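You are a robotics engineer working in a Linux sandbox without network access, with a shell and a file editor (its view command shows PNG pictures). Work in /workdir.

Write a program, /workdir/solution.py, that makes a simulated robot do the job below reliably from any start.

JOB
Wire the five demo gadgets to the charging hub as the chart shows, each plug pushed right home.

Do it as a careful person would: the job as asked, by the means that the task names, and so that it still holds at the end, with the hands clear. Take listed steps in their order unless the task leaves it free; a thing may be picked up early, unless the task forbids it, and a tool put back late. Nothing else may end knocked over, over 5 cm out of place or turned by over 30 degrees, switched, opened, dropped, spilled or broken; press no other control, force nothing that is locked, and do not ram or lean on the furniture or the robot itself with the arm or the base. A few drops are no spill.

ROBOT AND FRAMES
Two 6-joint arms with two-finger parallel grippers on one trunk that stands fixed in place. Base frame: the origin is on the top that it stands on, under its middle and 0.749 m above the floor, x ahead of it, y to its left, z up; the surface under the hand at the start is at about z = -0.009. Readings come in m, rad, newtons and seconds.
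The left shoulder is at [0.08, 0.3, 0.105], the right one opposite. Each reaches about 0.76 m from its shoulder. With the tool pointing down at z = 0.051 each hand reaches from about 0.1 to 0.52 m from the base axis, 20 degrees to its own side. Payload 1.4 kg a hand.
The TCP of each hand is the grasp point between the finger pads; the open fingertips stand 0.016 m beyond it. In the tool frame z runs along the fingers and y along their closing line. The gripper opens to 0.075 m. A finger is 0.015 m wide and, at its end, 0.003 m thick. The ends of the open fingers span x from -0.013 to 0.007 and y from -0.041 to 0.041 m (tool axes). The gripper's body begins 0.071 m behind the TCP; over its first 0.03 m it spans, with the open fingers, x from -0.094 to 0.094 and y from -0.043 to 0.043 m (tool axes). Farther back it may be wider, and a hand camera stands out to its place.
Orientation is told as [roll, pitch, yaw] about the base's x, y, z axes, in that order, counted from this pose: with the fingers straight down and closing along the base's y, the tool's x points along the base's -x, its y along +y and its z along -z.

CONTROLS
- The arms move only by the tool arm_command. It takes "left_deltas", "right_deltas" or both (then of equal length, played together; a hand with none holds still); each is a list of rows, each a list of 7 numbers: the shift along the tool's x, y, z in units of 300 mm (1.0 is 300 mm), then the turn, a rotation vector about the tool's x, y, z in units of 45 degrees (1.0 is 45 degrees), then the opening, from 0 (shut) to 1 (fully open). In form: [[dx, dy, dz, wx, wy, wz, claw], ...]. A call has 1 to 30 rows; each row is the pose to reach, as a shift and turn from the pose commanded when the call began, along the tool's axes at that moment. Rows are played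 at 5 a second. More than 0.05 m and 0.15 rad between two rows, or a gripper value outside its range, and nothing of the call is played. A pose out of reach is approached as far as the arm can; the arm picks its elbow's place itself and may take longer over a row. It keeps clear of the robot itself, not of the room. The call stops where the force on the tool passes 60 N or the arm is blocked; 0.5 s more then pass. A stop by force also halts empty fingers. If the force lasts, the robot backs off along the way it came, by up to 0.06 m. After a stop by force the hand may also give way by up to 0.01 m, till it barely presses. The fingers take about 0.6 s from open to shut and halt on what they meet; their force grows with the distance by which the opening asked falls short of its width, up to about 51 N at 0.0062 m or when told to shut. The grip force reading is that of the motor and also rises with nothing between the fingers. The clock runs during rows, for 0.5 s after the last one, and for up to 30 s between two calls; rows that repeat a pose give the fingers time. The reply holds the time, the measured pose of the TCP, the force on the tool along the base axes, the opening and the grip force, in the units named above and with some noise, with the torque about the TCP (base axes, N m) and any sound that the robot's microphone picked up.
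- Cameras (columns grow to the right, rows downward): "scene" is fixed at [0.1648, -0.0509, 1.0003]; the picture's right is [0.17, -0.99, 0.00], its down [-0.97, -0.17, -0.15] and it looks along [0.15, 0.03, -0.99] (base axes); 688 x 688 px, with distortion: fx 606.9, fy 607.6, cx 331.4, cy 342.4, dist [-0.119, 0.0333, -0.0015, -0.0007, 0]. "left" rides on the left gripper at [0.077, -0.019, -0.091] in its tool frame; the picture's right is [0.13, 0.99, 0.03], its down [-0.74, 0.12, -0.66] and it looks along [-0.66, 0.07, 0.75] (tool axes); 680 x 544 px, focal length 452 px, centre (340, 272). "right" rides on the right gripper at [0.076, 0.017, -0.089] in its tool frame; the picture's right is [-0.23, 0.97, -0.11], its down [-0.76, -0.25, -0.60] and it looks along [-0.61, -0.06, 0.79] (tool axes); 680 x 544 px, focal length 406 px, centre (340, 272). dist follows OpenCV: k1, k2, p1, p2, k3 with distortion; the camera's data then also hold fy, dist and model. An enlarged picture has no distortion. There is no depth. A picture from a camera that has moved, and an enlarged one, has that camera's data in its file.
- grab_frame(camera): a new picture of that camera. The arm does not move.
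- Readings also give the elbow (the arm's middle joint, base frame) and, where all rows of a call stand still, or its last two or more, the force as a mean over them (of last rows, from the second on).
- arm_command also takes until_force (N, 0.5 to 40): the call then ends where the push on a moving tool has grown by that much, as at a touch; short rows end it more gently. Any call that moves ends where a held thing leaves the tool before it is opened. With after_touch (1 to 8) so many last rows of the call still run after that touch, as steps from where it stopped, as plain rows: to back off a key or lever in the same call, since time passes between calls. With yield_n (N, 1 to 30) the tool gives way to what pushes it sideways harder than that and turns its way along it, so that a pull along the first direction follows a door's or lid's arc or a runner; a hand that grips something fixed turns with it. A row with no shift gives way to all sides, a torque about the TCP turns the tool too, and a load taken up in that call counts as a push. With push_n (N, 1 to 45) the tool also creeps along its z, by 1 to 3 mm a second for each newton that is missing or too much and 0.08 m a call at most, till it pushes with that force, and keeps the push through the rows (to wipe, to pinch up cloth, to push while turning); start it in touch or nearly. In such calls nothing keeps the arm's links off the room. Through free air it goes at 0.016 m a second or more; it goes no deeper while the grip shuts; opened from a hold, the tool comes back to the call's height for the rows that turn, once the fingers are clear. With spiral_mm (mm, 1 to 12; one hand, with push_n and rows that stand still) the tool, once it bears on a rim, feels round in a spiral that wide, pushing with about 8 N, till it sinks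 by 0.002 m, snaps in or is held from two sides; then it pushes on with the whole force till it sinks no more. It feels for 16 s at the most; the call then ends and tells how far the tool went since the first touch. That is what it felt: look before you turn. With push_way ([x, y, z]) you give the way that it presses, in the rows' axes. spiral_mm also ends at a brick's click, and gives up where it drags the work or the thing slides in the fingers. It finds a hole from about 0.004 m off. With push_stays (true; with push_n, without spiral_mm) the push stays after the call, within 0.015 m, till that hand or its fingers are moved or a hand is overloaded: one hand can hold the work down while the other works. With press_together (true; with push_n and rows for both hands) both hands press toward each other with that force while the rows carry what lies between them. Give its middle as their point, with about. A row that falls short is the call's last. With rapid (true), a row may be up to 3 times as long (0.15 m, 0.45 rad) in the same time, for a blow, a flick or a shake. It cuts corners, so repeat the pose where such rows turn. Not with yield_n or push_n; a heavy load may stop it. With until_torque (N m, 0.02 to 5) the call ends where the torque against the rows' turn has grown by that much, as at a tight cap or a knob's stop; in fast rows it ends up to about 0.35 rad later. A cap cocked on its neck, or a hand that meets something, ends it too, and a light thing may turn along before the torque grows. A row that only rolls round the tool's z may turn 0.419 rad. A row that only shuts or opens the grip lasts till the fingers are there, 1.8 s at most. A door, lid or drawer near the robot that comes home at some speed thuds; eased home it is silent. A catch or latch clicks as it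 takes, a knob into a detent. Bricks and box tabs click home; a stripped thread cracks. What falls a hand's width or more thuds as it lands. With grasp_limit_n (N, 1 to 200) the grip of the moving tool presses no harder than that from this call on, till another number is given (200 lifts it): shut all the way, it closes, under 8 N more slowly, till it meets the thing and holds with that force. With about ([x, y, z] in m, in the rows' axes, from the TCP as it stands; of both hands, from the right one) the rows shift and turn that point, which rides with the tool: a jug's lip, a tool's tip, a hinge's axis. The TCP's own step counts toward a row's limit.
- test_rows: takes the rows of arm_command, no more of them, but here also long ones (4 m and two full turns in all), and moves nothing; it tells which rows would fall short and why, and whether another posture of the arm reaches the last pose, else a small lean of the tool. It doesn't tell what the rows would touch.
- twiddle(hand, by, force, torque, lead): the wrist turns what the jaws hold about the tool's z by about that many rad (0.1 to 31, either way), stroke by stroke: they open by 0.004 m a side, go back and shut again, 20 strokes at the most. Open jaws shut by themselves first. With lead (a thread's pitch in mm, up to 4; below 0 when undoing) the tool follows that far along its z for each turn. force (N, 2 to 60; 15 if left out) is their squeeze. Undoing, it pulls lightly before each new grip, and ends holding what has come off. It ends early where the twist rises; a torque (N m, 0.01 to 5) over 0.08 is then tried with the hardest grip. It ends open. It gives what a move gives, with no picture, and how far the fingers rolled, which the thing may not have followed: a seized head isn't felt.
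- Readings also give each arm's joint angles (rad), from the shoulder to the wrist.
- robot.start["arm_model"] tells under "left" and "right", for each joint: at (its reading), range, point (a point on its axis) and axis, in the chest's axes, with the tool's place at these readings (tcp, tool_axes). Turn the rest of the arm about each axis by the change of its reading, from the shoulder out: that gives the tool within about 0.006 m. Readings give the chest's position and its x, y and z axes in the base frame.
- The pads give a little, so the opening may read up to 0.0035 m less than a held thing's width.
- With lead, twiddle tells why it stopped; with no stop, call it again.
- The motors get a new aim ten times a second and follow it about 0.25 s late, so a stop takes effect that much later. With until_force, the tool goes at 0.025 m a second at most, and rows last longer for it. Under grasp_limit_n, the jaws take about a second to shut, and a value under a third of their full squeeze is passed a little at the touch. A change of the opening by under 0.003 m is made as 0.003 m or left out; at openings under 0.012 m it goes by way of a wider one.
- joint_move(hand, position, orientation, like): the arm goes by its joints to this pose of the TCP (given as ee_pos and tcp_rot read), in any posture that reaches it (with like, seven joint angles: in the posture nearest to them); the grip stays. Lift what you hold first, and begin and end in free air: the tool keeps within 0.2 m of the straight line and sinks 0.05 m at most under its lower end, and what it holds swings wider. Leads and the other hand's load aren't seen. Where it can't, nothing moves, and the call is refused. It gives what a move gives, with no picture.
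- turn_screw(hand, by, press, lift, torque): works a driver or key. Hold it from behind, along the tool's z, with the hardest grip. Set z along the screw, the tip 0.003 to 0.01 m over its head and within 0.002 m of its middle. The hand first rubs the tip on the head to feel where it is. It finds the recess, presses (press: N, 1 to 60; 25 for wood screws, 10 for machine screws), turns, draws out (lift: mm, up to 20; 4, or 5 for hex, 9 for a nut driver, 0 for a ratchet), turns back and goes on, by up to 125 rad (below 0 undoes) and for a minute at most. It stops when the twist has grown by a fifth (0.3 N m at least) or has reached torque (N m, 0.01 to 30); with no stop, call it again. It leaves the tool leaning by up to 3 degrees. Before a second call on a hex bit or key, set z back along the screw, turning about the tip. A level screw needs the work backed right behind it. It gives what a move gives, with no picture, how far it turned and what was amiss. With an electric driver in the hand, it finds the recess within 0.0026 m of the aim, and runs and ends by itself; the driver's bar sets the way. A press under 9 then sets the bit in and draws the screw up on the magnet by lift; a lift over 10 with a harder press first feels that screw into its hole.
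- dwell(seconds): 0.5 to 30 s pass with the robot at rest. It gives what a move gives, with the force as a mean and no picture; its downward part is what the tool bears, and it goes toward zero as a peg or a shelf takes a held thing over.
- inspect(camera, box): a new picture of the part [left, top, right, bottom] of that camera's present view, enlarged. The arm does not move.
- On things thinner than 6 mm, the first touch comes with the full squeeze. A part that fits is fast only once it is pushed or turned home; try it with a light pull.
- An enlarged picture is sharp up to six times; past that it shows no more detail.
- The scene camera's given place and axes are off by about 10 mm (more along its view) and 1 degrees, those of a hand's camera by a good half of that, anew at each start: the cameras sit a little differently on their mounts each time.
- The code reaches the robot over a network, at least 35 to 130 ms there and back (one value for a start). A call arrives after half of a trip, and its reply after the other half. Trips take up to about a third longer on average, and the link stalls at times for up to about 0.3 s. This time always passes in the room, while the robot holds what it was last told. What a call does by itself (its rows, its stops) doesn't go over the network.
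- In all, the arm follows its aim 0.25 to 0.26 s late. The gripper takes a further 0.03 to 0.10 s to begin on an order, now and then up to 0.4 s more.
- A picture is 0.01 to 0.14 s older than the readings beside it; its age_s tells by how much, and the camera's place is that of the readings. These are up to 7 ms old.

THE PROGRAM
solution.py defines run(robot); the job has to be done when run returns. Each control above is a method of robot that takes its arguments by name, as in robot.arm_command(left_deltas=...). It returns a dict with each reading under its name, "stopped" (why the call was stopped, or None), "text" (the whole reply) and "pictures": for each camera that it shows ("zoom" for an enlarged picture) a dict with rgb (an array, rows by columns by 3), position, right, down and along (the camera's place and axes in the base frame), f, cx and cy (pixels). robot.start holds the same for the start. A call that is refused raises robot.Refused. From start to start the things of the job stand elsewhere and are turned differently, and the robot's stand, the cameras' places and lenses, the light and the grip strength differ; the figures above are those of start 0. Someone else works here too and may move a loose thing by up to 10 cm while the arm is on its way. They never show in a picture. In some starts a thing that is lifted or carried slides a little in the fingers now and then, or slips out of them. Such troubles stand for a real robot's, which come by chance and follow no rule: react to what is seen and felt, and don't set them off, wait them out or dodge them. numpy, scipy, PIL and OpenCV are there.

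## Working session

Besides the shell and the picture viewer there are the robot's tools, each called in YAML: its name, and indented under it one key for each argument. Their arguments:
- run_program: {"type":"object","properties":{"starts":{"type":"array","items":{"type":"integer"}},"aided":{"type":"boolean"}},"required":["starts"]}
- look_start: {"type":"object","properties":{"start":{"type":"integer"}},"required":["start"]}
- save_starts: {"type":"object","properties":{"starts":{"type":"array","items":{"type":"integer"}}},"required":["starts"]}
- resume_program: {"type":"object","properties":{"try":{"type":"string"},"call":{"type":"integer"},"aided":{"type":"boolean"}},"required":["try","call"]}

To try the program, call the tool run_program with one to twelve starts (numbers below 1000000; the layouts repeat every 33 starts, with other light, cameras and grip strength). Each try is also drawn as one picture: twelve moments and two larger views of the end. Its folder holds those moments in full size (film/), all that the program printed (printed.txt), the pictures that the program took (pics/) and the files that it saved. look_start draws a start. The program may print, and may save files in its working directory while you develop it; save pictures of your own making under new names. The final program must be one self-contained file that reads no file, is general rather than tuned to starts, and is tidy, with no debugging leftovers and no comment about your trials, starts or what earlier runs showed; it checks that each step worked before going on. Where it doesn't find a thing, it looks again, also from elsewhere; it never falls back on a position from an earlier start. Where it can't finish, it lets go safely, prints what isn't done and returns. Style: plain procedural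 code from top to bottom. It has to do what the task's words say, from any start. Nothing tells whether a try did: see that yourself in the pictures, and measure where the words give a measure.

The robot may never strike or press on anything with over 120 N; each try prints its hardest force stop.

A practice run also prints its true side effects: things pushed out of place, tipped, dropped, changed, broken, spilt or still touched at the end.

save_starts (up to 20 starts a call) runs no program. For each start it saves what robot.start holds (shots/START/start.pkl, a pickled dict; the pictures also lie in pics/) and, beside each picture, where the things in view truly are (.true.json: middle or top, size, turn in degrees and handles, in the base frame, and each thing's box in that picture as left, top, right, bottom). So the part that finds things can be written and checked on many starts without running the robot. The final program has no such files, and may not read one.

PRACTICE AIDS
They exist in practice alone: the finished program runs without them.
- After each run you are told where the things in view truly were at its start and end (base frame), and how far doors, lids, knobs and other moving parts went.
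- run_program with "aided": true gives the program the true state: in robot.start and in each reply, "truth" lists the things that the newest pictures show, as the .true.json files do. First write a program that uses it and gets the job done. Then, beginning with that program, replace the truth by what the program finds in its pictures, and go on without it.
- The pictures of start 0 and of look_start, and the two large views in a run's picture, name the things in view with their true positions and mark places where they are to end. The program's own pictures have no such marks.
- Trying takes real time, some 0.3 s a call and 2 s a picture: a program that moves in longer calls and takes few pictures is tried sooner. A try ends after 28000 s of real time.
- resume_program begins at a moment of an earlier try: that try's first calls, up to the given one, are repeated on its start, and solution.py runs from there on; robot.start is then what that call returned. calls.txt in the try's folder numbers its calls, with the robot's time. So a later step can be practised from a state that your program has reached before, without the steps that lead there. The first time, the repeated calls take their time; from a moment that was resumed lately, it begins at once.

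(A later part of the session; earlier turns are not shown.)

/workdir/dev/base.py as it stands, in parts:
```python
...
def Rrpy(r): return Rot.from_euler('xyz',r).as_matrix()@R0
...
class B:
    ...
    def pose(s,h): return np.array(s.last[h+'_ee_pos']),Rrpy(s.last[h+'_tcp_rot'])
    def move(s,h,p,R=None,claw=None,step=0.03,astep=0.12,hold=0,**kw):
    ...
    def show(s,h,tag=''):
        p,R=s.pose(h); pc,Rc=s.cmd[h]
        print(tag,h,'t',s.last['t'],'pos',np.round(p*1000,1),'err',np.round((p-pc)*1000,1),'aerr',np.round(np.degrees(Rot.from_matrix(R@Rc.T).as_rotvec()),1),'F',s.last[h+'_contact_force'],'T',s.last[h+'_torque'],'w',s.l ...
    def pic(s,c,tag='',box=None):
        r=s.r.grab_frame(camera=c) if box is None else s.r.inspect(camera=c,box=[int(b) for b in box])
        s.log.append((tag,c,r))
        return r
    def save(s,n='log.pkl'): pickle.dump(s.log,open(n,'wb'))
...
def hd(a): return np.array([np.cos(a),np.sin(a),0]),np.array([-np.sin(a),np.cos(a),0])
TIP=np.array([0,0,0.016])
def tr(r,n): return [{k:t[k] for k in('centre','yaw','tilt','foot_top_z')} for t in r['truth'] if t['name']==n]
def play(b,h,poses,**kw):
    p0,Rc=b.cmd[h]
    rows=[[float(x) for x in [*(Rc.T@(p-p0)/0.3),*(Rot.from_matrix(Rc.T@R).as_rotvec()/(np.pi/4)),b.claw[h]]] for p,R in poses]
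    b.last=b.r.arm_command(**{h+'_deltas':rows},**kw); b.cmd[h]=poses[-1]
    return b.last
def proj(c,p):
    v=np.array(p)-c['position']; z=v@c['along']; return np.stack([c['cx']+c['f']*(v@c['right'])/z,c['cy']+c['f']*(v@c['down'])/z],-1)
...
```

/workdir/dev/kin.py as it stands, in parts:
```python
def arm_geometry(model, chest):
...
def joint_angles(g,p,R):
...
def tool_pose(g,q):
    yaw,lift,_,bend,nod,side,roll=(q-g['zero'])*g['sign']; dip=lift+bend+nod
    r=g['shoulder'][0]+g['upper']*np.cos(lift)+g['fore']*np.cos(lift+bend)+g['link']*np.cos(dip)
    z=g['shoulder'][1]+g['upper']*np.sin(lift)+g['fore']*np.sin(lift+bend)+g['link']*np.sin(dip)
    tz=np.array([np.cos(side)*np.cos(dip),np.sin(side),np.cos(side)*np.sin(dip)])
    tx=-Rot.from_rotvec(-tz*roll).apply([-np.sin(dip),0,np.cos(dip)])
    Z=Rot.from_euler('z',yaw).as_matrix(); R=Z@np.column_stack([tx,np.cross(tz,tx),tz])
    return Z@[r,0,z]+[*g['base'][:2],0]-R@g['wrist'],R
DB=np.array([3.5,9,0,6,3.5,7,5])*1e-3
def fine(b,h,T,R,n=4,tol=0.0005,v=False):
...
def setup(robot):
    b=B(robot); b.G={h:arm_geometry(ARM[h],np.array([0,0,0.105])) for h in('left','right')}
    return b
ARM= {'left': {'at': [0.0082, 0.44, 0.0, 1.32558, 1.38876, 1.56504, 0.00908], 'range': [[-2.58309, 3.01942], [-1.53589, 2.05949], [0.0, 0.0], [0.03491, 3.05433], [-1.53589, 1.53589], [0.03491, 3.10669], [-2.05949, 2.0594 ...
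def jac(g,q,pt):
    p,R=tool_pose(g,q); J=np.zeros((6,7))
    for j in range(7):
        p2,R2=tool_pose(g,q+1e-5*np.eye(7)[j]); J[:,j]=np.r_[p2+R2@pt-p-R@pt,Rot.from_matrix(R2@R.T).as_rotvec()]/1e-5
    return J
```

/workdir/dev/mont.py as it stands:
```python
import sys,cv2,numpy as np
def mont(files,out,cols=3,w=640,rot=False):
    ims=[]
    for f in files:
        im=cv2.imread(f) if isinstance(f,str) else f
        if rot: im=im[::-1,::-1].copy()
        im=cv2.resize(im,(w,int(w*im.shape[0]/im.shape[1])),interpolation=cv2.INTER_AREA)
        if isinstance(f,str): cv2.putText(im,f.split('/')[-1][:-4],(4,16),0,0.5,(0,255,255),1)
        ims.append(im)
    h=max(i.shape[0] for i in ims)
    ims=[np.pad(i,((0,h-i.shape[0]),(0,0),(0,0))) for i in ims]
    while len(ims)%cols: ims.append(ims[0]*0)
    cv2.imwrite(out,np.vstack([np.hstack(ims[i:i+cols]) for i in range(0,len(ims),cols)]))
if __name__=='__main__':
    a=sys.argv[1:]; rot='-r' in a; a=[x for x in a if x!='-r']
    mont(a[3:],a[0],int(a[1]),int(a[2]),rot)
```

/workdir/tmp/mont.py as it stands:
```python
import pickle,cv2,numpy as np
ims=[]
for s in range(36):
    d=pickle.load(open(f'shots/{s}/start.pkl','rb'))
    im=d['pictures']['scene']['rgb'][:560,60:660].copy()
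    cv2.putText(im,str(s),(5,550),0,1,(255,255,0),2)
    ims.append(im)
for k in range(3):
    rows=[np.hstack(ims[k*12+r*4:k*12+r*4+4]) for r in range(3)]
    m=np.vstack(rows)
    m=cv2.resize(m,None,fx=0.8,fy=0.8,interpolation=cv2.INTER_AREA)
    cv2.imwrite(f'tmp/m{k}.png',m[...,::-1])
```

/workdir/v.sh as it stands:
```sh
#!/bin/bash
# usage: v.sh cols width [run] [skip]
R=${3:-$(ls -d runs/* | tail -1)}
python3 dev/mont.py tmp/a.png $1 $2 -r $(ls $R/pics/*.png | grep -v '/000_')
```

View /workdir/tmp/a.png

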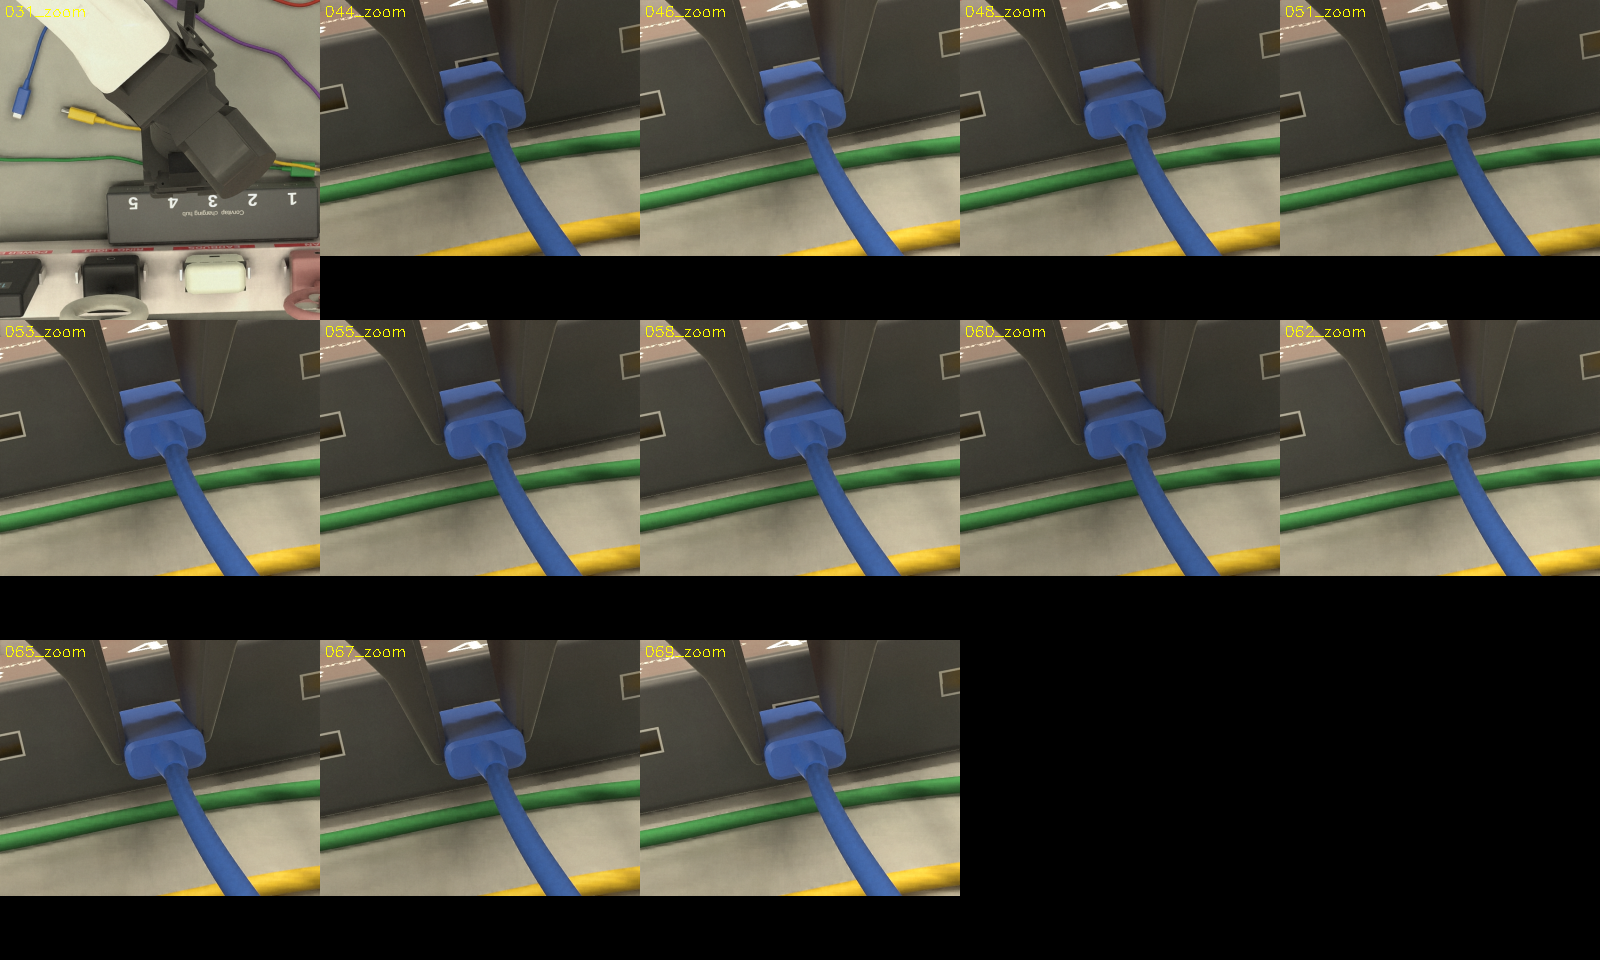

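```bash
cd /workdir; head -20 runs/012_start0/printed.txt | cut -c1-160; cat >> dev/base.py <<'E'
def zoomat(b,h,c,p,w=130):
    u,v=proj(c,p); H,W=c['rgb'].shape[:2]; hh=w*H/W
    u=np.clip(u,w/2,W-w/2); v=np.clip(v,hh/2,H-hh/2)
    return b.pic(h,'',[u-w/2,v-hh/2,u+w/2,v+hh/2])
E
cat > dev/e9.py <<'E'
def run(robot):
    b=setup(robot); h='right'; b.claw[h]=0; g=b.G[h]
    RL=Rrpy([0,-np.radians(35),np.radians(-70)])
    b.move('left',[0.30,0.2,0.1],RL); b.move('left',[0.335,0.07,0.04],RL); b.show('left')
    c=b.pic('left')['pictures']['left']
    zoomat(b,'left',c,[0.38,-0.04,0.01],160)
    b.pic('right','',[265,205,385,301])
    b.save()
E
cat dev/base.py dev/kin.py dev/e9.py > solution.py; grep -n . runs/012_start0/calls.txt | sed -n '24,60p' | cut -d: -f2 | tr '\n' ';'
```

```text
  fine [-0.4  0.2 -1. ]
  fine [-0.1  0.1  0.5]
  fine [-1.2 -0.2 -0.4]
  fine [-0.2  0.1  0.4]
 right t 46.4 pos [350.8 -39.7  27.2] err [ 1.  -0.1  0.1] aerr [-0.1 -0.1 -0.1] F [0.3, 1.0, -0.7] T [-0.01, 0.02, 0.05] w 0.0141 51.4 stop None
  fine [ 1.2 -0.2  0.1]
  fine [ 0.1 -0.6 -0.2]
  fine [ 0.1 -0.8 -0.3]
  fine [-0.8 -0.7 -0. ]
 right t 56.1 pos [357.3 -37.8  27.6] err [0.9 1.5 0.7] aerr [ 0.2 -0.3  0.1] F [1.5, 0.6, 0.3] T [0.0, 0.0, -0.02] w 0.0141 51.5 stop None
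[{'centre': [0.368, -0.04, 0.009], 'yaw': -79.0, 'tilt': 91, 'foot_top_z': [0.005, 0.014]}]
F1 right t 58.2 pos [359.6 -38.4  28.4] err [-2.5 -1.  -1.9] aerr [-0.2  0.5  0.2] F [-1.6, -0.4, -1.2] T [0.01, -0.01, 0.0] w 0.0141 51.4 stop None
   tip [ 1.2 -0.5  1.2] rot [ 0.4 -0.6 -0.2] dq [-1. -0. -0. -4. -6.  5. -0.] tau [-0.3  -0.54  0.   -0.83 -0.41  0.16  0.  ] []
    [{'centre': [0.37, -0.041, 0.01], 'yaw': -79.0, 'tilt': 91, 'foot_top_z': [0.006, 0.015]}]
F2 right t 60.3 pos [360.1 -38.5  28.7] err [-9.3 -3.4 -5.3] aerr [-1.   1.7  0.5] F [-2.2, -1.5, -1.0] T [0.02, 0.01, -0.04] w 0.0141 51.0 stop None
   tip [ 1.6 -0.8  1.6] rot [ 0.4 -0.7 -0.3] dq [ -7.   4.  -0. -13. -26.   9.  -4.] tau [-0.09 -0.57  0.   -1.18 -0.66  0.07  0.  ] []
    [{'centre': [0.37, -0.041, 0.01], 'yaw': -79.0, 'tilt': 91, 'foot_top_z': [0.006, 0.015]}]
F3 right t 62.4 pos [360.5 -38.5  29.3] err [-14.5  -5.4  -8.4] aerr [-1.7  3.   1. ] F [-2.9, -0.7, -0.2] T [-0.05, 0.08, -0.01] w 0.0141 50.8 stop None
   tip [ 2.  -0.8  2.1] rot [ 0.3 -0.6 -0.2] dq [ -9.   4.  -0. -12. -50.  20.  -3.] tau [-0.54 -0.36  0.   -0.99 -0.66  0.23  0.02] []
    [{'centre': [0.37, -0.041, 0.011], 'yaw': -79.0, 'tilt': 91, 'foot_top_z': [0.006, 0.015]}]
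24 35.9 s inspect;25 36.7 s arm_command;26 39.1 s arm_command;27 41.5 s arm_command;28 44.0 s arm_command;29 46.4 s arm_command;30 48.8 s arm_command;31 51.2 s arm_command;32 53.6 s arm_command;33 56.1 s arm_command;34 56.2 s inspect;35 58.2 s arm_command;36 58.3 s inspect;37 60.3 s arm_command;38 60.4 s inspect;39 62.4 s arm_command;40 62.5 s inspect;41 64.5 s arm_command;42 64.6 s inspect;43 66.6 s arm_command;44 66.7 s inspect;45 68.7 s arm_command;46 68.8 s inspect;47 70.9 s arm_command;48 71.0 s inspect;49 73.0 s arm_command;50 73.1 s inspect;51 75.1 s arm_command;52 75.2 s inspect;53 77.2 s arm_command;54 77.3 s inspect;55 79.3 s arm_command;56 79.4 s inspect;
```

resume_program:
  try: "012_start0"
  call: 39
  aided: true

```text
start 0: the program ran to its end; ended at 67 s after 5 calls; force stops 0; side effects: cd blue lead a is still touched; picture: runs/013_start0/film.png
truly, at the start (base frame, m): yellow lead middle [0.343, 0.026, -0.004]; yellow large plug middle [0.343, 0.194, -0.005], turned 17.0 degrees; yellow round plug middle [0.333, -0.146, -0.003], turned 174.0 degrees; red lead middle [0.172, 0.006, -0.007]; red large plug middle [0.109, 0.152, -0.005], turned 47.0 degrees; red small plug middle [0.19, -0.16, -0.005], turned -168.0 degrees; green lead middle [0.374, -0.079, -0.007]; green large plug middle [0.354, 0.091, -0.005], turned 7.0 degrees; green round plug middle [0.394, -0.25, -0.003], turned -173.0 degrees; blue lead middle [0.279, -0.005, -0.006]; blue large plug middle [0.289, 0.164, -0.005], turned -5.0 degrees; blue small plug middle [0.318, -0.164, -0.005], turned -151.0 degrees; purple lead middle [0.266, 0.082, -0.007]; purple large plug middle [0.328, 0.239, -0.005], turned -20.0 degrees; purple small plug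 middle [0.198, -0.073, -0.005], turned 154.0 degrees; camera module middle [0.477, -0.416, 0.006], turned -80.0 degrees
truly, at the end (base frame, m): yellow lead middle [0.343, 0.026, -0.004]; yellow round plug middle [0.333, -0.146, -0.003], turned 174.0 degrees; red lead middle [0.172, 0.006, -0.007]; red large plug middle [0.109, 0.152, -0.005], turned 47.0 degrees; red small plug middle [0.19, -0.16, -0.005], turned -168.0 degrees; green lead middle [0.374, -0.079, -0.007]; green large plug middle [0.354, 0.091, -0.005], turned 7.0 degrees; green round plug middle [0.394, -0.25, -0.003], turned -173.0 degrees; blue lead middle [0.264, -0.127, -0.003]; blue large plug middle [0.37, -0.041, 0.011], turned -79.0 degrees; blue small plug middle [0.319, -0.232, -0.005], turned -111.0 degrees; purple lead middle [0.266, 0.084, -0.007]; purple small plug middle [0.199, -0.071, -0.005], turned 154.0 degrees; wiring chart middle [0.607, 0.08, 0.21], turned -82.0 degrees; camera module middle [0.477, -0.416, 0.006], turned -80.0 degrees; front cover middle [0.349, -0.452, 0.001], turned -104.0 degrees
 left t 66.8 pos [332.3  71.7  44.8] err [-2.7  1.7  4.8] aerr [-0.4 -0.7 -0.3] F [-4.8, 4.3, 3.0] T [0.05, -0.16, 0.05] w 0.0748 0.0 stop None
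```

```bash
cd /workdir; ./v.sh 3 640
```

```text
(no output)
```

View /workdir/tmp/a.png

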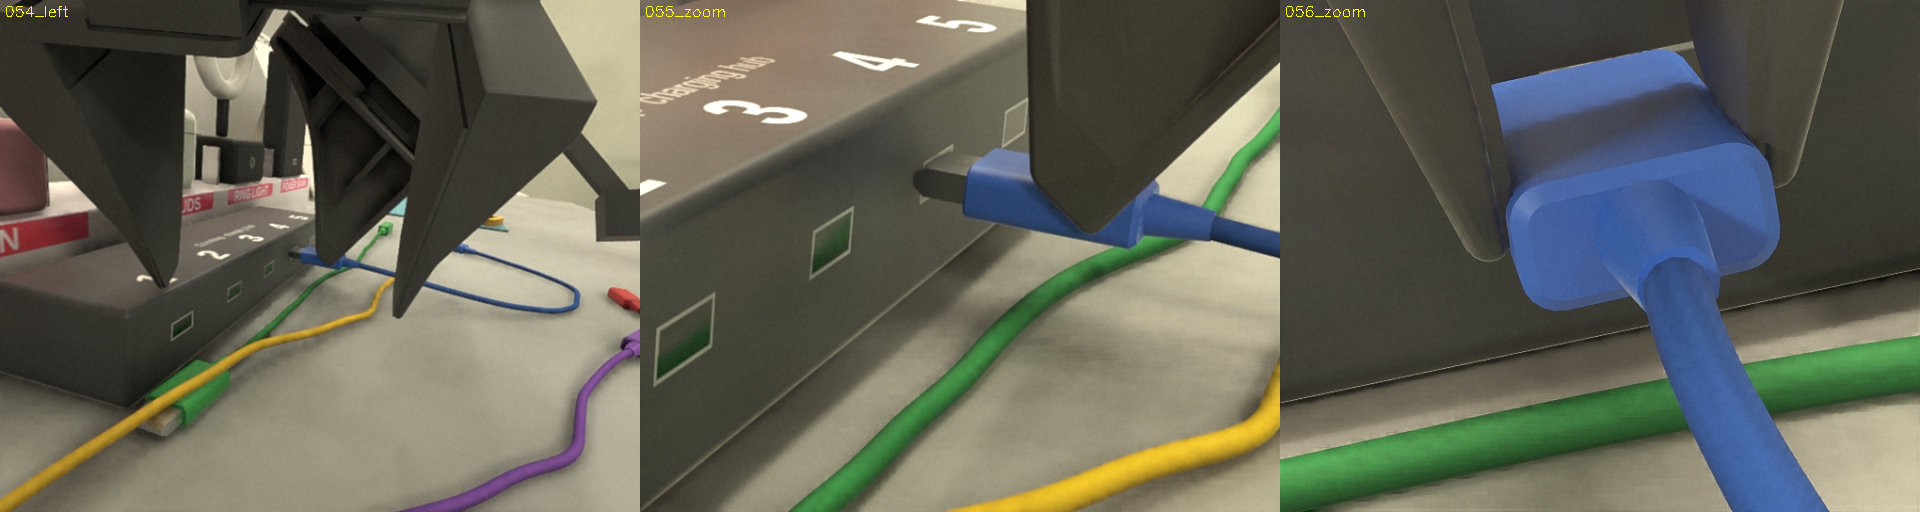

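```bash
cd /workdir; cat > dev/e10.py <<'E'
K=np.array([80,80,1,80,10,10,10.])
def run(robot):
    b=setup(robot); h='right'; b.claw[h]=0; g=b.G[h]
    R=Rrpy([0,-np.radians(36.5),np.radians(10.5)]); f,l=hd(np.radians(10.5)); Z=[265,205,385,301]; up=np.array([0,0,1.])
    R_=Rrpy([0,-np.radians(33.5),np.radians(10)])
    pt=TIP+R_.T@(f*0.028+[0,0,0.001])
    tip=np.array([.3585,-.0348,.0307])+R_@pt-l*0.0053+[0,0,-0.0008]
    P=tip-R@pt
    def where():
        e=b.pose(h)[0]+b.pose(h)[1]@pt-tip; return np.round([e@f*1e3,e@l*1e3,e[2]*1e3],1)
    def push(Q,F,n=4):
        q=joint_angles(g,Q+b.off,R); qc=q+jac(g,q,pt)[:3].T@(f*F)/K
        q0=joint_angles(g,*b.cmd[h])
        play(b,h,[tool_pose(g,q0+(qc-q0)*min(1,(i+1)/n)+DB*0.9*(-1)**i*(i<n+2)) for i in range(n+3)])
    for dy,dz in ((0,0),(-1,0),(1,0),(-2,0),(0,1),(0,-1),(0,2),(0,-2),(0,-3)):
        Q=P+(l*dy+up*dz)/1000
        fine(b,h,Q-f*0.004,R,n=3); w0=where()
        push(Q+f*0.001,0.3,6); w1=where(); b.pic(h,'',Z)
        push(Q+f*0.003,2.5); w2=where()
        print((dy,dz),w0,w1,w2,tr(b.pic(h,'',Z),'blue large plug'))
        if w2[0]>3 and not hasattr(b,'done'):
            b.done=1
            for F in (4,6,8,11,14,18,0,-2,-4,-7,-10,-14):
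                push(Q+f*where()[0]/1000,F); print('   F',F,where(),b.last[h+'_contact_force'],[x for x in b.last['text'].split('\n') if x.split(':')[0][:4] not in('left','righ','ches','t')],tr(b.pic(h,'',Z),'blue large plug'))
                if where()[0]<2: break
        push(Q-f*0.006,-1 if where()[0]>0 else 0)
    b.save()
E
cat dev/base.py dev/kin.py dev/e10.py > solution.py; cat >> solution.py <<'E'
import builtins
def print(*a): builtins.print(*a,file=open('out.txt','a'))
E
```

```text
(no output)
```

resume_program:
  try: "010_start0"
  call: 24
  aided: true

```text
start 0: the program ran to its end; ended at 171 s after 89 calls; force stops 0; side effects: cd blue lead a is still touched; picture: runs/014_start0/film.png
truly, at the start (base frame, m): yellow lead middle [0.343, 0.026, -0.004]; yellow large plug middle [0.343, 0.194, -0.005], turned 17.0 degrees; yellow round plug middle [0.333, -0.146, -0.003], turned 174.0 degrees; red lead middle [0.172, 0.006, -0.007]; red large plug middle [0.109, 0.152, -0.005], turned 47.0 degrees; red small plug middle [0.19, -0.16, -0.005], turned -168.0 degrees; green lead middle [0.374, -0.079, -0.007]; green large plug middle [0.354, 0.091, -0.005], turned 7.0 degrees; green round plug middle [0.394, -0.25, -0.003], turned -173.0 degrees; blue lead middle [0.279, -0.005, -0.006]; blue large plug middle [0.289, 0.164, -0.005], turned -5.0 degrees; blue small plug middle [0.318, -0.164, -0.005], turned -151.0 degrees; purple lead middle [0.266, 0.082, -0.007]; purple large plug middle [0.328, 0.239, -0.005], turned -20.0 degrees; purple small plug middle [0.198, -0.073, -0.005], turned 154.0 degrees; camera module middle [0.477, -0.416, 0.006], turned -80.0 degrees
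truly, at the end (base frame, m): yellow lead middle [0.331, 0.023, -0.007]; yellow large plug middle [0.341, 0.191, -0.005], turned 4.0 degrees; yellow round plug middle [0.338, -0.147, -0.003], turned 178.0 degrees; red lead middle [0.172, 0.006, -0.007]; red large plug middle [0.109, 0.152, -0.005], turned 47.0 degrees; red small plug middle [0.19, -0.16, -0.005], turned -168.0 degrees; green lead middle [0.374, -0.079, -0.007]; green large plug middle [0.354, 0.091, -0.005], turned 7.0 degrees; green round plug middle [0.394, -0.25, -0.003], turned -173.0 degrees; blue lead middle [0.26, -0.14, -0.006]; blue large plug middle [0.36, -0.046, 0.003], turned -78.0 degrees; blue small plug middle [0.311, -0.261, -0.005], turned -123.0 degrees; purple lead middle [0.266, 0.084, -0.007]; purple large plug middle [0.329, 0.24, -0.005], turned -20.0 degrees; purple small plug middle [0.199, -0.071, -0.005], turned 154.0 degrees; wiring chart middle [0.607, 0.08, 0.21], turned -82.0 degrees
```

```bash
cd /workdir; cat $(ls -d runs/* | tail -1)/out.txt | sed "s/'foot_top_z.*//"
```

```text
(0, 0) [-4.1 -0.2 -0.7] [ 1.4 -0.1  2.3] [ 2.4 -1.6  1.3] [{'centre': [0.371, -0.044, 0.01], 'yaw': -79.0, 'tilt': 90, 
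(-1, 0) [-3.9 -0.8  0. ] [ 1.6 -1.6  3. ] [ 3.6 -2.8  2.2] [{'centre': [0.372, -0.045, 0.011], 'yaw': -79.0, 'tilt': 87, 
   F 4 [ 4.8 -3.2  2.2] [-3.5, -2.0, 0.2] [] [{'centre': [0.373, -0.045, 0.011], 'yaw': -79.0, 'tilt': 87, 
   F 6 [ 6.5 -3.7  2.6] [-5.1, -1.5, 0.2] [] [{'centre': [0.374, -0.045, 0.011], 'yaw': -79.0, 'tilt': 87, 
   F 8 [ 7.9 -3.9  2.6] [-6.5, -2.6, 0.4] [] [{'centre': [0.375, -0.044, 0.011], 'yaw': -79.0, 'tilt': 87, 
   F 11 [12.1 -4.3  3.1] [-9.5, -3.0, -0.5] ['heard: snap'] [{'centre': [0.379, -0.044, 0.01], 'yaw': -79.0, 'tilt': 88, 
   F 14 [13.1 -5.1  3.2] [-15.7, -4.9, -2.1] [] [{'centre': [0.379, -0.044, 0.01], 'yaw': -79.0, 'tilt': 87, 
   F 18 [13.9 -5.6  3.6] [-20.1, -6.9, -0.8] [] [{'centre': [0.379, -0.044, 0.01], 'yaw': -79.0, 'tilt': 87, 
   F 0 [10.1 -3.2  0.8] [-2.4, -1.3, -0.1] [] [{'centre': [0.379, -0.044, 0.011], 'yaw': -79.0, 'tilt': 87, 
   F -2 [ 8.4 -1.   0.6] [0.5, 0.4, 0.4] [] [{'centre': [0.379, -0.044, 0.01], 'yaw': -79.0, 'tilt': 87, 
   F -4 [ 7.5 -0.   0.4] [2.9, 1.6, 3.4] [] [{'centre': [0.379, -0.044, 0.01], 'yaw': -79.0, 'tilt': 88, 
   F -7 [ 5.2 -0.4 -0.9] [6.2, 0.5, 0.1] [] [{'centre': [0.378, -0.044, 0.01], 'yaw': -79.0, 'tilt': 88, 
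   F -10 [-34.4  -4.6 -18.9] [2.6, 1.7, 3.7] ['heard: pop'] [{'centre': [0.337, -0.056, -0.003], 'yaw': -76.0, 'tilt': 87, 
(1, 0) [-4.   0.6  0.3] [1.1 1.  2.2] [ 2.1 -0.5  1.3] [{'centre': [0.37, -0.043, 0.011], 'yaw': -78.0, 'tilt': 95, 
(-2, 0) [-3.5 -2.8 -0.2] [ 1.3 -1.3  2.1] [ 2.  -1.9  2.4] [{'centre': [0.37, -0.044, 0.012], 'yaw': -78.0, 'tilt': 95, 
(0, 1) [-4.   0.9  0.6] [1.3 0.7 4.8] [ 2.1 -1.3  2.4] [{'centre': [0.37, -0.043, 0.012], 'yaw': -78.0, 'tilt': 95, 
(0, -1) [-4.2  0.  -0.9] [ 1.3 -0.2  1. ] [ 2.3 -0.7  0. ] [{'centre': [0.37, -0.043, 0.01], 'yaw': -78.0, 'tilt': 95, 
(0, 2) [-4.   0.   1.8] [1.3 0.4 4.6] [ 2.3 -0.6  4.4] [{'centre': [0.37, -0.043, 0.014], 'yaw': -78.0, 'tilt': 95, 
(0, -2) [-4.6 -0.7 -2.9] [ 1.2 -0.3 -0.5] [ 2.4 -1.4 -2.5] [{'centre': [0.371, -0.044, 0.007], 'yaw': -77.0, 'tilt': 95, 
(0, -3) [-4.1 -0.9 -3.4] [ 1.3  0.9 -2. ] [ 2.5 -0.1 -1.8] [{'centre': [0.37, -0.042, 0.008], 'yaw': -78.0, 'tilt': 95, 
```

```bash
cd /workdir; cat > dev/tail.py <<'E'
import builtins
def print(*a): builtins.print(*a,file=open('out.txt','a'))
E
cat > dev/e11.py <<'E'
K=np.array([80,80,1,80,10,10,10.])
def run(robot):
    b=setup(robot); h='right'; b.claw[h]=0; g=b.G[h]
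    R=Rrpy([0,-np.radians(36.5),np.radians(10.5)]); f,l=hd(np.radians(10.5)); Z=[265,205,385,301]; up=np.array([0,0,1.])
    R_=Rrpy([0,-np.radians(33.5),np.radians(10)])
    pt=TIP+R_.T@(f*0.028+[0,0,0.001])
    tip=np.array([.3585,-.0348,.0307])+R_@pt-l*0.0075+[0,0,0.0005]+f*0.001
    P=tip-R@pt
    def where():
        e=b.pose(h)[0]+b.pose(h)[1]@pt-tip; return np.round([e@f*1e3,e@l*1e3,e[2]*1e3],1)
    def qf(Q,F):
        q=joint_angles(g,Q+b.off,R); return q+jac(g,q,pt)[:3].T@F/K
    def T(): 
        t=tr(b.pic(h,'',Z),'blue large plug')[0]; return t['centre'],t['yaw'],t['tilt']
    for dy,dz in ((0,0),(2,0),(-2,0),(1,1),(1,-1),(0,2),(0,-2),(3,0)):
        Q=P+(l*dy+up*dz)/1000
        fine(b,h,Q-f*0.004,R,n=3); w0=where()
        play(b,h,[tool_pose(g,qf(Q+f*s/1000,f*0)+DB*a) for s,a in ((-3,1),(-2,-1),(-1,1),(-.5,-.9),(0,.8),(0,-.7),(.5,.5),(.5,-.3),(.5,0))]); w1=where(); t1=T()
        play(b,h,[tool_pose(g,qf(Q+f*0.002,f*F)) for F in (.5,1,1.5,2,2)]); w2=where()
        play(b,h,[tool_pose(g,qf(Q+f*0.002,f*2+l*F)) for F in (.5,1,0,-1,0,1.0,1.5,0,-1,-1.5,0,0)]); w3=where()
        play(b,h,[tool_pose(g,qf(Q+f*0.002,f*2+l*F)) for F in (1,2,2,0,-1,-2,-2,0,0)]); w4=where()
        print((dy,dz),w0,w1,t1,w2,w3,w4,T())
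        play(b,h,[tool_pose(g,qf(Q-f*s,f*F)) for s,F in ((0,1),(0,0),(.002,0),(.004,0),(.006,0))])
        for F in (1,2,3):
            if where()[0]>0: play(b,h,[tool_pose(g,qf(Q-f*.006,-f*F))]); print('  pulled',F,where())
    Q=P+l*0.0025
    fine(b,h,Q-f*0.002,R,n=3); print(where())
    play(b,h,[b.cmd[h]]*2,push_n=14,spiral_mm=4,push_way=[float(x) for x in R.T@f]); print(where(),T(),b.last['text'])
    b.save()
E
cat dev/base.py dev/kin.py dev/e11.py dev/tail.py > solution.py
```

```text
(no output)
```

resume_program:
  try: "010_start0"
  call: 24
  aided: true

```text
start 0: the program ran to its end; ended at 212 s after 88 calls; force stops 0; side effects: cd blue lead a is still touched; picture: runs/015_start0/film.png
truly, at the start (base frame, m): yellow lead middle [0.343, 0.026, -0.004]; yellow large plug middle [0.343, 0.194, -0.005], turned 17.0 degrees; yellow round plug middle [0.333, -0.146, -0.003], turned 174.0 degrees; red lead middle [0.172, 0.006, -0.007]; red large plug middle [0.109, 0.152, -0.005], turned 47.0 degrees; red small plug middle [0.19, -0.16, -0.005], turned -168.0 degrees; green lead middle [0.374, -0.079, -0.007]; green large plug middle [0.354, 0.091, -0.005], turned 7.0 degrees; green round plug middle [0.394, -0.25, -0.003], turned -173.0 degrees; blue lead middle [0.279, -0.005, -0.006]; blue large plug middle [0.289, 0.164, -0.005], turned -5.0 degrees; blue small plug middle [0.318, -0.164, -0.005], turned -151.0 degrees; purple lead middle [0.266, 0.082, -0.007]; purple large plug middle [0.328, 0.239, -0.005], turned -20.0 degrees; purple small plug middle [0.198, -0.073, -0.005], turned 154.0 degrees; camera module middle [0.477, -0.416, 0.006], turned -80.0 degrees
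truly, at the end (base frame, m): yellow lead middle [0.343, 0.026, -0.004]; yellow large plug middle [0.343, 0.194, -0.005], turned 17.0 degrees; yellow round plug middle [0.333, -0.146, -0.003], turned 174.0 degrees; red lead middle [0.172, 0.006, -0.007]; red large plug middle [0.109, 0.152, -0.005], turned 47.0 degrees; red small plug middle [0.19, -0.16, -0.005], turned -168.0 degrees; green lead middle [0.374, -0.079, -0.007]; green large plug middle [0.354, 0.091, -0.005], turned 7.0 degrees; green round plug middle [0.394, -0.25, -0.003], turned -173.0 degrees; blue lead middle [0.265, -0.136, -0.004]; blue large plug middle [0.371, -0.045, 0.01], turned -73.0 degrees; blue small plug middle [0.311, -0.255, -0.005], turned -122.0 degrees; purple lead middle [0.266, 0.084, -0.007]; purple large plug middle [0.329, 0.24, -0.005], turned -20.0 degrees; purple small plug middle [0.199, -0.071, -0.005], turned 154.0 degrees; wiring chart middle [0.607, 0.08, 0.21], turned -82.0 degrees
```

```bash
cd /workdir; cat $(ls -d runs/* | tail -1)/out.txt | grep -v '^left\|^chest'
```

```text
(0, 0) [-3.7 -0.   0.2] [ 0.4 -0.3  2.1] ([0.37, -0.045, 0.013], -79.0, 90) [ 1.2 -0.4  2.1] [ 1.  -1.1  1.5] [ 0.7 -3.2  1.6] ([0.371, -0.048, 0.012], -79.0, 90)
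(2, 0) [-4.7  1.9 -0.9] [-1.5  2.2  0.9] ([0.368, -0.043, 0.012], -79.0, 90) [1.  2.1 2.5] [1.1 0.2 2. ] [ 1.  -1.4  1.8] ([0.371, -0.046, 0.012], -79.0, 90)
(-2, 0) [-4.6 -2.4 -0.9] [ 0.4 -1.5  4.1] ([0.371, -0.046, 0.015], -79.0, 90) [ 1.1 -1.8  3.2] [ 1.  -3.   3.1] [ 0.9 -5.4  2.5] ([0.372, -0.05, 0.013], -79.0, 89)
(1, 1) [-3.4  1.4  0.6] [0.1 1.5 3.7] ([0.37, -0.043, 0.014], -79.0, 90) [0.9 1.1 3.8] [ 0.9 -0.9  3.2] [ 0.9 -3.5  2.8] ([0.371, -0.048, 0.013], -79.0, 90)
(1, -1) [-4.3  1.  -0.4] [0.4 1.9 0.9] ([0.37, -0.043, 0.012], -78.0, 90) [1.  1.1 1. ] [ 1.5 -0.4  0.7] [ 2.2 -1.8  0.6] ([0.372, -0.046, 0.011], -78.0, 87)
  pulled 1 [-7.   0.8 -2.5]
(0, 2) [-3.6 -0.3  3.5] [-0.1  0.6  4.7] ([0.37, -0.044, 0.015], -78.0, 87) [1.1 0.  5.4] [ 0.9 -2.   4.9] [ 1.  -3.2  4.5] ([0.371, -0.047, 0.015], -78.0, 86)
(0, -2) [-4.8 -1.4 -2.3] [-0.3  0.3 -0.2] ([0.37, -0.045, 0.01], -78.0, 87) [1.3 0.3 0.1] [ 1.5 -0.7  0.5] [ 2.5 -1.5  0.2] ([0.372, -0.046, 0.011], -78.0, 87)
  pulled 1 [-5.3  0.5 -2.3]
(3, 0) [-4.4  3.3  0.2] [-0.   3.8  2.4] ([0.369, -0.041, 0.013], -78.0, 87) [1.2 3.  2.5] [1.1 2.3 2. ] [1.1 1.5 1.9] ([0.37, -0.043, 0.012], -78.0, 87)
[-1.9  3.   0.2]
[  4.1   0.4 -11. ] ([0.371, -0.045, 0.01], -73.0, 92) t: 212.1
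right_ee_pos: [0.3684, -0.0408, 0.0279]
right_tcp_rot: [-0.1, -0.361, 0.284]
right_contact_force: [-10.9, -5.5, -4.1]
right_mean force: [-9.47, -3.9, 0.34]
right_torque: [0.02, 0.14, -0.01]
right_gripper_width: 0.0141
right_finger_force: 50.9
right_joint angles: [0.754, 0.442, 0.0, 1.67, 0.749, 1.822, 0.452]
right_elbow: [0.157, -0.2091, 0.3439]
right joints allow a turn about the tool's z of: [1.571, -2.618]
the right tool went since the first touch: [0.0045, -0.0001, -0.0003]
```

```bash
cd /workdir; cat > dev/e12.py <<'E'
def run(robot):
    b=setup(robot); h='right'; g=b.G[h]
    R=Rrpy([0,-np.radians(35),0]); P=np.array([0.30,-0.06,0.09])
    b.move(h,[0.28,-0.25,0.13],R)
    b.move(h,P,R); D=[]
    def rec(tag):
        D.append((tag,b.cmd[h],b.last))
    for k in range(8):
        b.move(h,P+[-0.015,0,-0.015],R,step=0.005); rec('A')
        b.move(h,P,R,step=0.005); rec('B')
    for k in range(8):
        b.move(h,P+[-0.015,0,-0.015],R,step=0.03); rec('A1')
        b.move(h,P,R,step=0.03); rec('B1')
    for k in range(1,41):
        b.move(h,P+np.array([1,0,1])*0.0001*k,R); rec('S')
    for k in range(1,21):
        b.move(h,P+np.array([1,0,1])*(0.004+0.001*k),R); rec('L')
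    pickle.dump(D,open('D.pkl','wb'))
E
cat dev/base.py dev/kin.py dev/e12.py dev/tail.py > solution.py
```

```text
(no output)
```

run_program:
  starts: [0]
  aided: true

```text
start 0: the program ran to its end; ended at 91 s after 94 calls; force stops 0; side effects: none; picture: runs/016_start0/film.png
truly, at the start (base frame, m): yellow lead middle [0.343, 0.026, -0.004]; yellow large plug middle [0.343, 0.194, -0.005], turned 17.0 degrees; yellow round plug middle [0.333, -0.146, -0.003], turned 174.0 degrees; red lead middle [0.172, 0.006, -0.007]; red large plug middle [0.109, 0.152, -0.005], turned 47.0 degrees; red small plug middle [0.19, -0.16, -0.005], turned -168.0 degrees; green lead middle [0.374, -0.079, -0.007]; green large plug middle [0.354, 0.091, -0.005], turned 7.0 degrees; green round plug middle [0.394, -0.25, -0.003], turned -173.0 degrees; blue lead middle [0.279, -0.005, -0.006]; blue large plug middle [0.289, 0.164, -0.005], turned -5.0 degrees; blue small plug middle [0.318, -0.164, -0.005], turned -151.0 degrees; purple lead middle [0.266, 0.082, -0.007]; purple large plug middle [0.328, 0.239, -0.005], turned -20.0 degrees; purple small plug middle [0.198, -0.073, -0.005], turned 154.0 degrees; camera module middle [0.477, -0.416, 0.006], turned -80.0 degrees
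truly, at the end (base frame, m): yellow lead middle [0.343, 0.026, -0.004]; yellow large plug middle [0.343, 0.194, -0.005], turned 17.0 degrees; yellow round plug middle [0.333, -0.146, -0.003], turned 174.0 degrees; red lead middle [0.172, 0.006, -0.007]; red large plug middle [0.109, 0.152, -0.005], turned 47.0 degrees; green lead middle [0.374, -0.079, -0.007]; green large plug middle [0.354, 0.091, -0.005], turned 7.0 degrees; green round plug middle [0.394, -0.25, -0.003], turned -173.0 degrees; blue lead middle [0.279, -0.005, -0.006]; blue large plug middle [0.289, 0.164, -0.005], turned -5.0 degrees; blue small plug middle [0.318, -0.164, -0.005], turned -151.0 degrees; purple lead middle [0.266, 0.082, -0.007]; purple large plug middle [0.328, 0.239, -0.005], turned -20.0 degrees; purple small plug middle [0.198, -0.073, -0.005], turned 154.0 degrees; wiring chart middle [0.607, 0.08, 0.21], turned -82.0 degrees; camera module middle [0.477, -0.416, 0.006], turned -80.0 degrees
```

```bash
cd /workdir; python3 - <<'E'
exec(open('dev/base.py').read()); exec(open('dev/kin.py').read())
import glob
g=arm_geometry(ARM['right'],np.array([0,0,.105]))
D=pickle.load(open(sorted(glob.glob('runs/*'))[-1]+'/D.pkl','rb')); J=[0,1,3,4,5,6]
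for tag in ('B','B1','S','L'):
  for t,(p,R),r in D:
    if t!=tag: continue
    print(t,np.round((np.array(r['right_ee_pos'])-(p if t!='S' else [.3,-.06,.09]))*1000,1),np.round((np.array(r['right_joint angles'])-joint_angles(g,p if t!='S' else np.array([.3,-.06,.09]),R))[J]*1000).astype(int))
E
```

```text
B [-1.  -0.8  0.7] [  4 -13  12  -7   4   7]
B [-1.  -0.8  0.4] [  4 -11  12  -7   4   6]
B [-0.8 -0.7  0.6] [  4 -11  12  -7   4   6]
B [-1.3 -0.7  0.4] [  4 -11  12  -5   4   7]
B [-1.7 -0.7 -0.6] [  5 -11  15  -9   4   7]
B [-1.1 -0.2  0.7] [  5 -11  12  -7   4   7]
B [-0.8 -1.  -0.5] [  2 -11  13  -9   4   6]
B [-1.4 -1.4 -0.8] [  4 -11  15  -9   4   6]
B1 [-1.2 -0.7  0.4] [  4 -11  10  -5   2   4]
B1 [-0.3 -0.9 -0.2] [  0 -11  13 -11   2   2]
B1 [-0.3 -0.8  0.5] [  0 -11  12  -9   0   2]
B1 [-0.6 -0.8  0.2] [ 0 -9 12 -9  2  4]
B1 [-1.3 -0.8 -0.2] [ 4 -9 12 -7  2  4]
B1 [-1.3 -0.6 -0.1] [ 4 -9 12 -9  2  6]
B1 [-0.9 -0.6  0. ] [ 2 -9 12 -9  2  4]
B1 [-1.3 -1.  -1.3] [  2  -9  15 -12   2   4]
S [-1.2 -1.4 -1.2] [  2 -11  15 -11   2   4]
S [-0.8 -1.1 -0.6] [  2 -11  13  -9   2   4]
S [-0.8 -1.1 -0.6] [  2 -11  13  -9   2   4]
S [-0.9 -0.7  0.3] [ 2 -9 10 -7  2  4]
S [-0.9 -0.7  0.3] [ 2 -9 10 -7  2  4]
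S [-0.9 -0.7  0.3] [ 2 -9 10 -7  2  4]
S [-0.9 -0.7  0.3] [ 2 -9 10 -7  2  4]
S [-0.9 -0.7  0.3] [ 2 -9 10 -7  2  4]
S [-0.9 -0.7  0.3] [ 2 -9 10 -7  2  4]
S [-0.9 -0.7  0.3] [ 2 -9 10 -7  2  4]
S [-0.9 -0.7  0.3] [ 2 -9 10 -7  2  4]
S [-0.9 -0.7  0.3] [ 2 -9 10 -7  2  4]
S [ 0.3 -0.2  1.3] [ 0 -7  5 -5  2  4]
S [ 0.6 -0.5  1.4] [-2 -7  5 -5  2  2]
S [ 0.6 -0.5  1.4] [-2 -7  5 -5  2  2]
S [ 0.6 -0.5  1.4] [-2 -7  5 -5  2  2]
S [ 0.6 -0.5  1.4] [-2 -7  5 -5  2  2]
S [ 0.6 -0.5  1.4] [-2 -7  5 -5  2  2]
S [ 0.6 -0.5  1.4] [-2 -7  5 -5  2  2]
S [ 0.6 -0.5  1.4] [-2 -7  5 -5  2  2]
S [ 0.6 -0.5  1.4] [-2 -7  5 -5  2  2]
S [ 0.6 -0.5  1.4] [-2 -7  5 -5  2  2]
S [ 0.6 -0.5  1.4] [-2 -7  5 -5  2  2]
S [ 0.6 -0.5  1.4] [-2 -7  5 -5  2  2]
S [ 0.6 -0.5  1.4] [-2 -7  5 -5  2  2]
S [ 0.7 -1.2  1.4] [-2 -7  3 -2  2  0]
S [ 0.7 -1.1  1.4] [-2 -7  3 -2  2  0]
S [ 0.9 -1.3  0.7] [-3 -4  3 -4  2  0]
S [ 0.9 -1.3  0.8] [-3 -6  3 -2  2  0]
S [ 0.9 -1.3  0.8] [-3 -6  3 -2  2  0]
S [ 0.9 -1.3  0.8] [-3 -6  3 -2  2  0]
S [ 0.9 -1.3  0.8] [-3 -6  3 -2  2  0]
S [ 1.8 -0.8  2.5] [-5 -6 -2  0  0 -1]
S [ 1.9 -0.9  2.5] [-5 -6 -2  0  0 -1]
S [ 1.9 -0.9  2.5] [-5 -6 -2  0  0 -1]
S [ 2.  -0.9  2.4] [-5 -4 -4  0  0 -1]
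S [ 2.  -0.9  2.4] [-5 -4 -4  0  0 -1]
S [ 2.  -0.9  2.4] [-5 -4 -4  0  0 -1]
S [ 2.  -0.9  2.4] [-5 -4 -4  0  0 -1]
S [ 2.  -0.9  2.4] [-5 -4 -4  0  0 -1]
L [-1.9 -1.6 -2.3] [  4 -11  20 -13   5   6]
L [-1.7 -0.9 -1.2] [  5 -12  19 -13   5   8]
L [-2.5 -0.6 -2.2] [  8 -11  24 -16   6  10]
L [-1.9 -0.5 -2.1] [  5 -10  20 -15   5   7]
L [-1.6 -1.  -2.5] [  4  -9  23 -15   5   7]
L [-1. -1. -2.] [  2  -9  21 -17   6   5]
L [-1.4 -0.4 -1.9] [  5 -10  21 -18   7   8]
L [-1.6 -0.8 -1.7] [  5 -10  20 -16   6   8]
L [-1.1 -1.4 -1.6] [  2 -11  21 -16   6   6]
L [-1.7 -1.  -2.5] [  5 -12  24 -19   7   9]
L [-1.5 -1.5 -2.3] [  3 -11  24 -17   6   6]
L [-1.3 -1.  -2.1] [  3 -11  23 -18   5   6]
L [-1.1 -1.1 -1.8] [  3 -10  21 -16   6   4]
L [-1.7 -1.5 -2.5] [  4 -11  23 -16   5   5]
L [-1.7 -0.9 -2.1] [  4 -11  23 -17   6   6]
L [-1.4 -1.7 -1.9] [  2 -12  24 -17   6   5]
L [-1.3 -0.6 -1.2] [  2 -10  19 -16   5   5]
L [-1.6 -1.3 -2.2] [  4 -12  24 -19   6   7]
L [-1.1 -1.3 -1.9] [  2 -14  25 -21   5   5]
L [-1.2 -1.5 -2.3] [  2 -12  26 -21   4   6]
```

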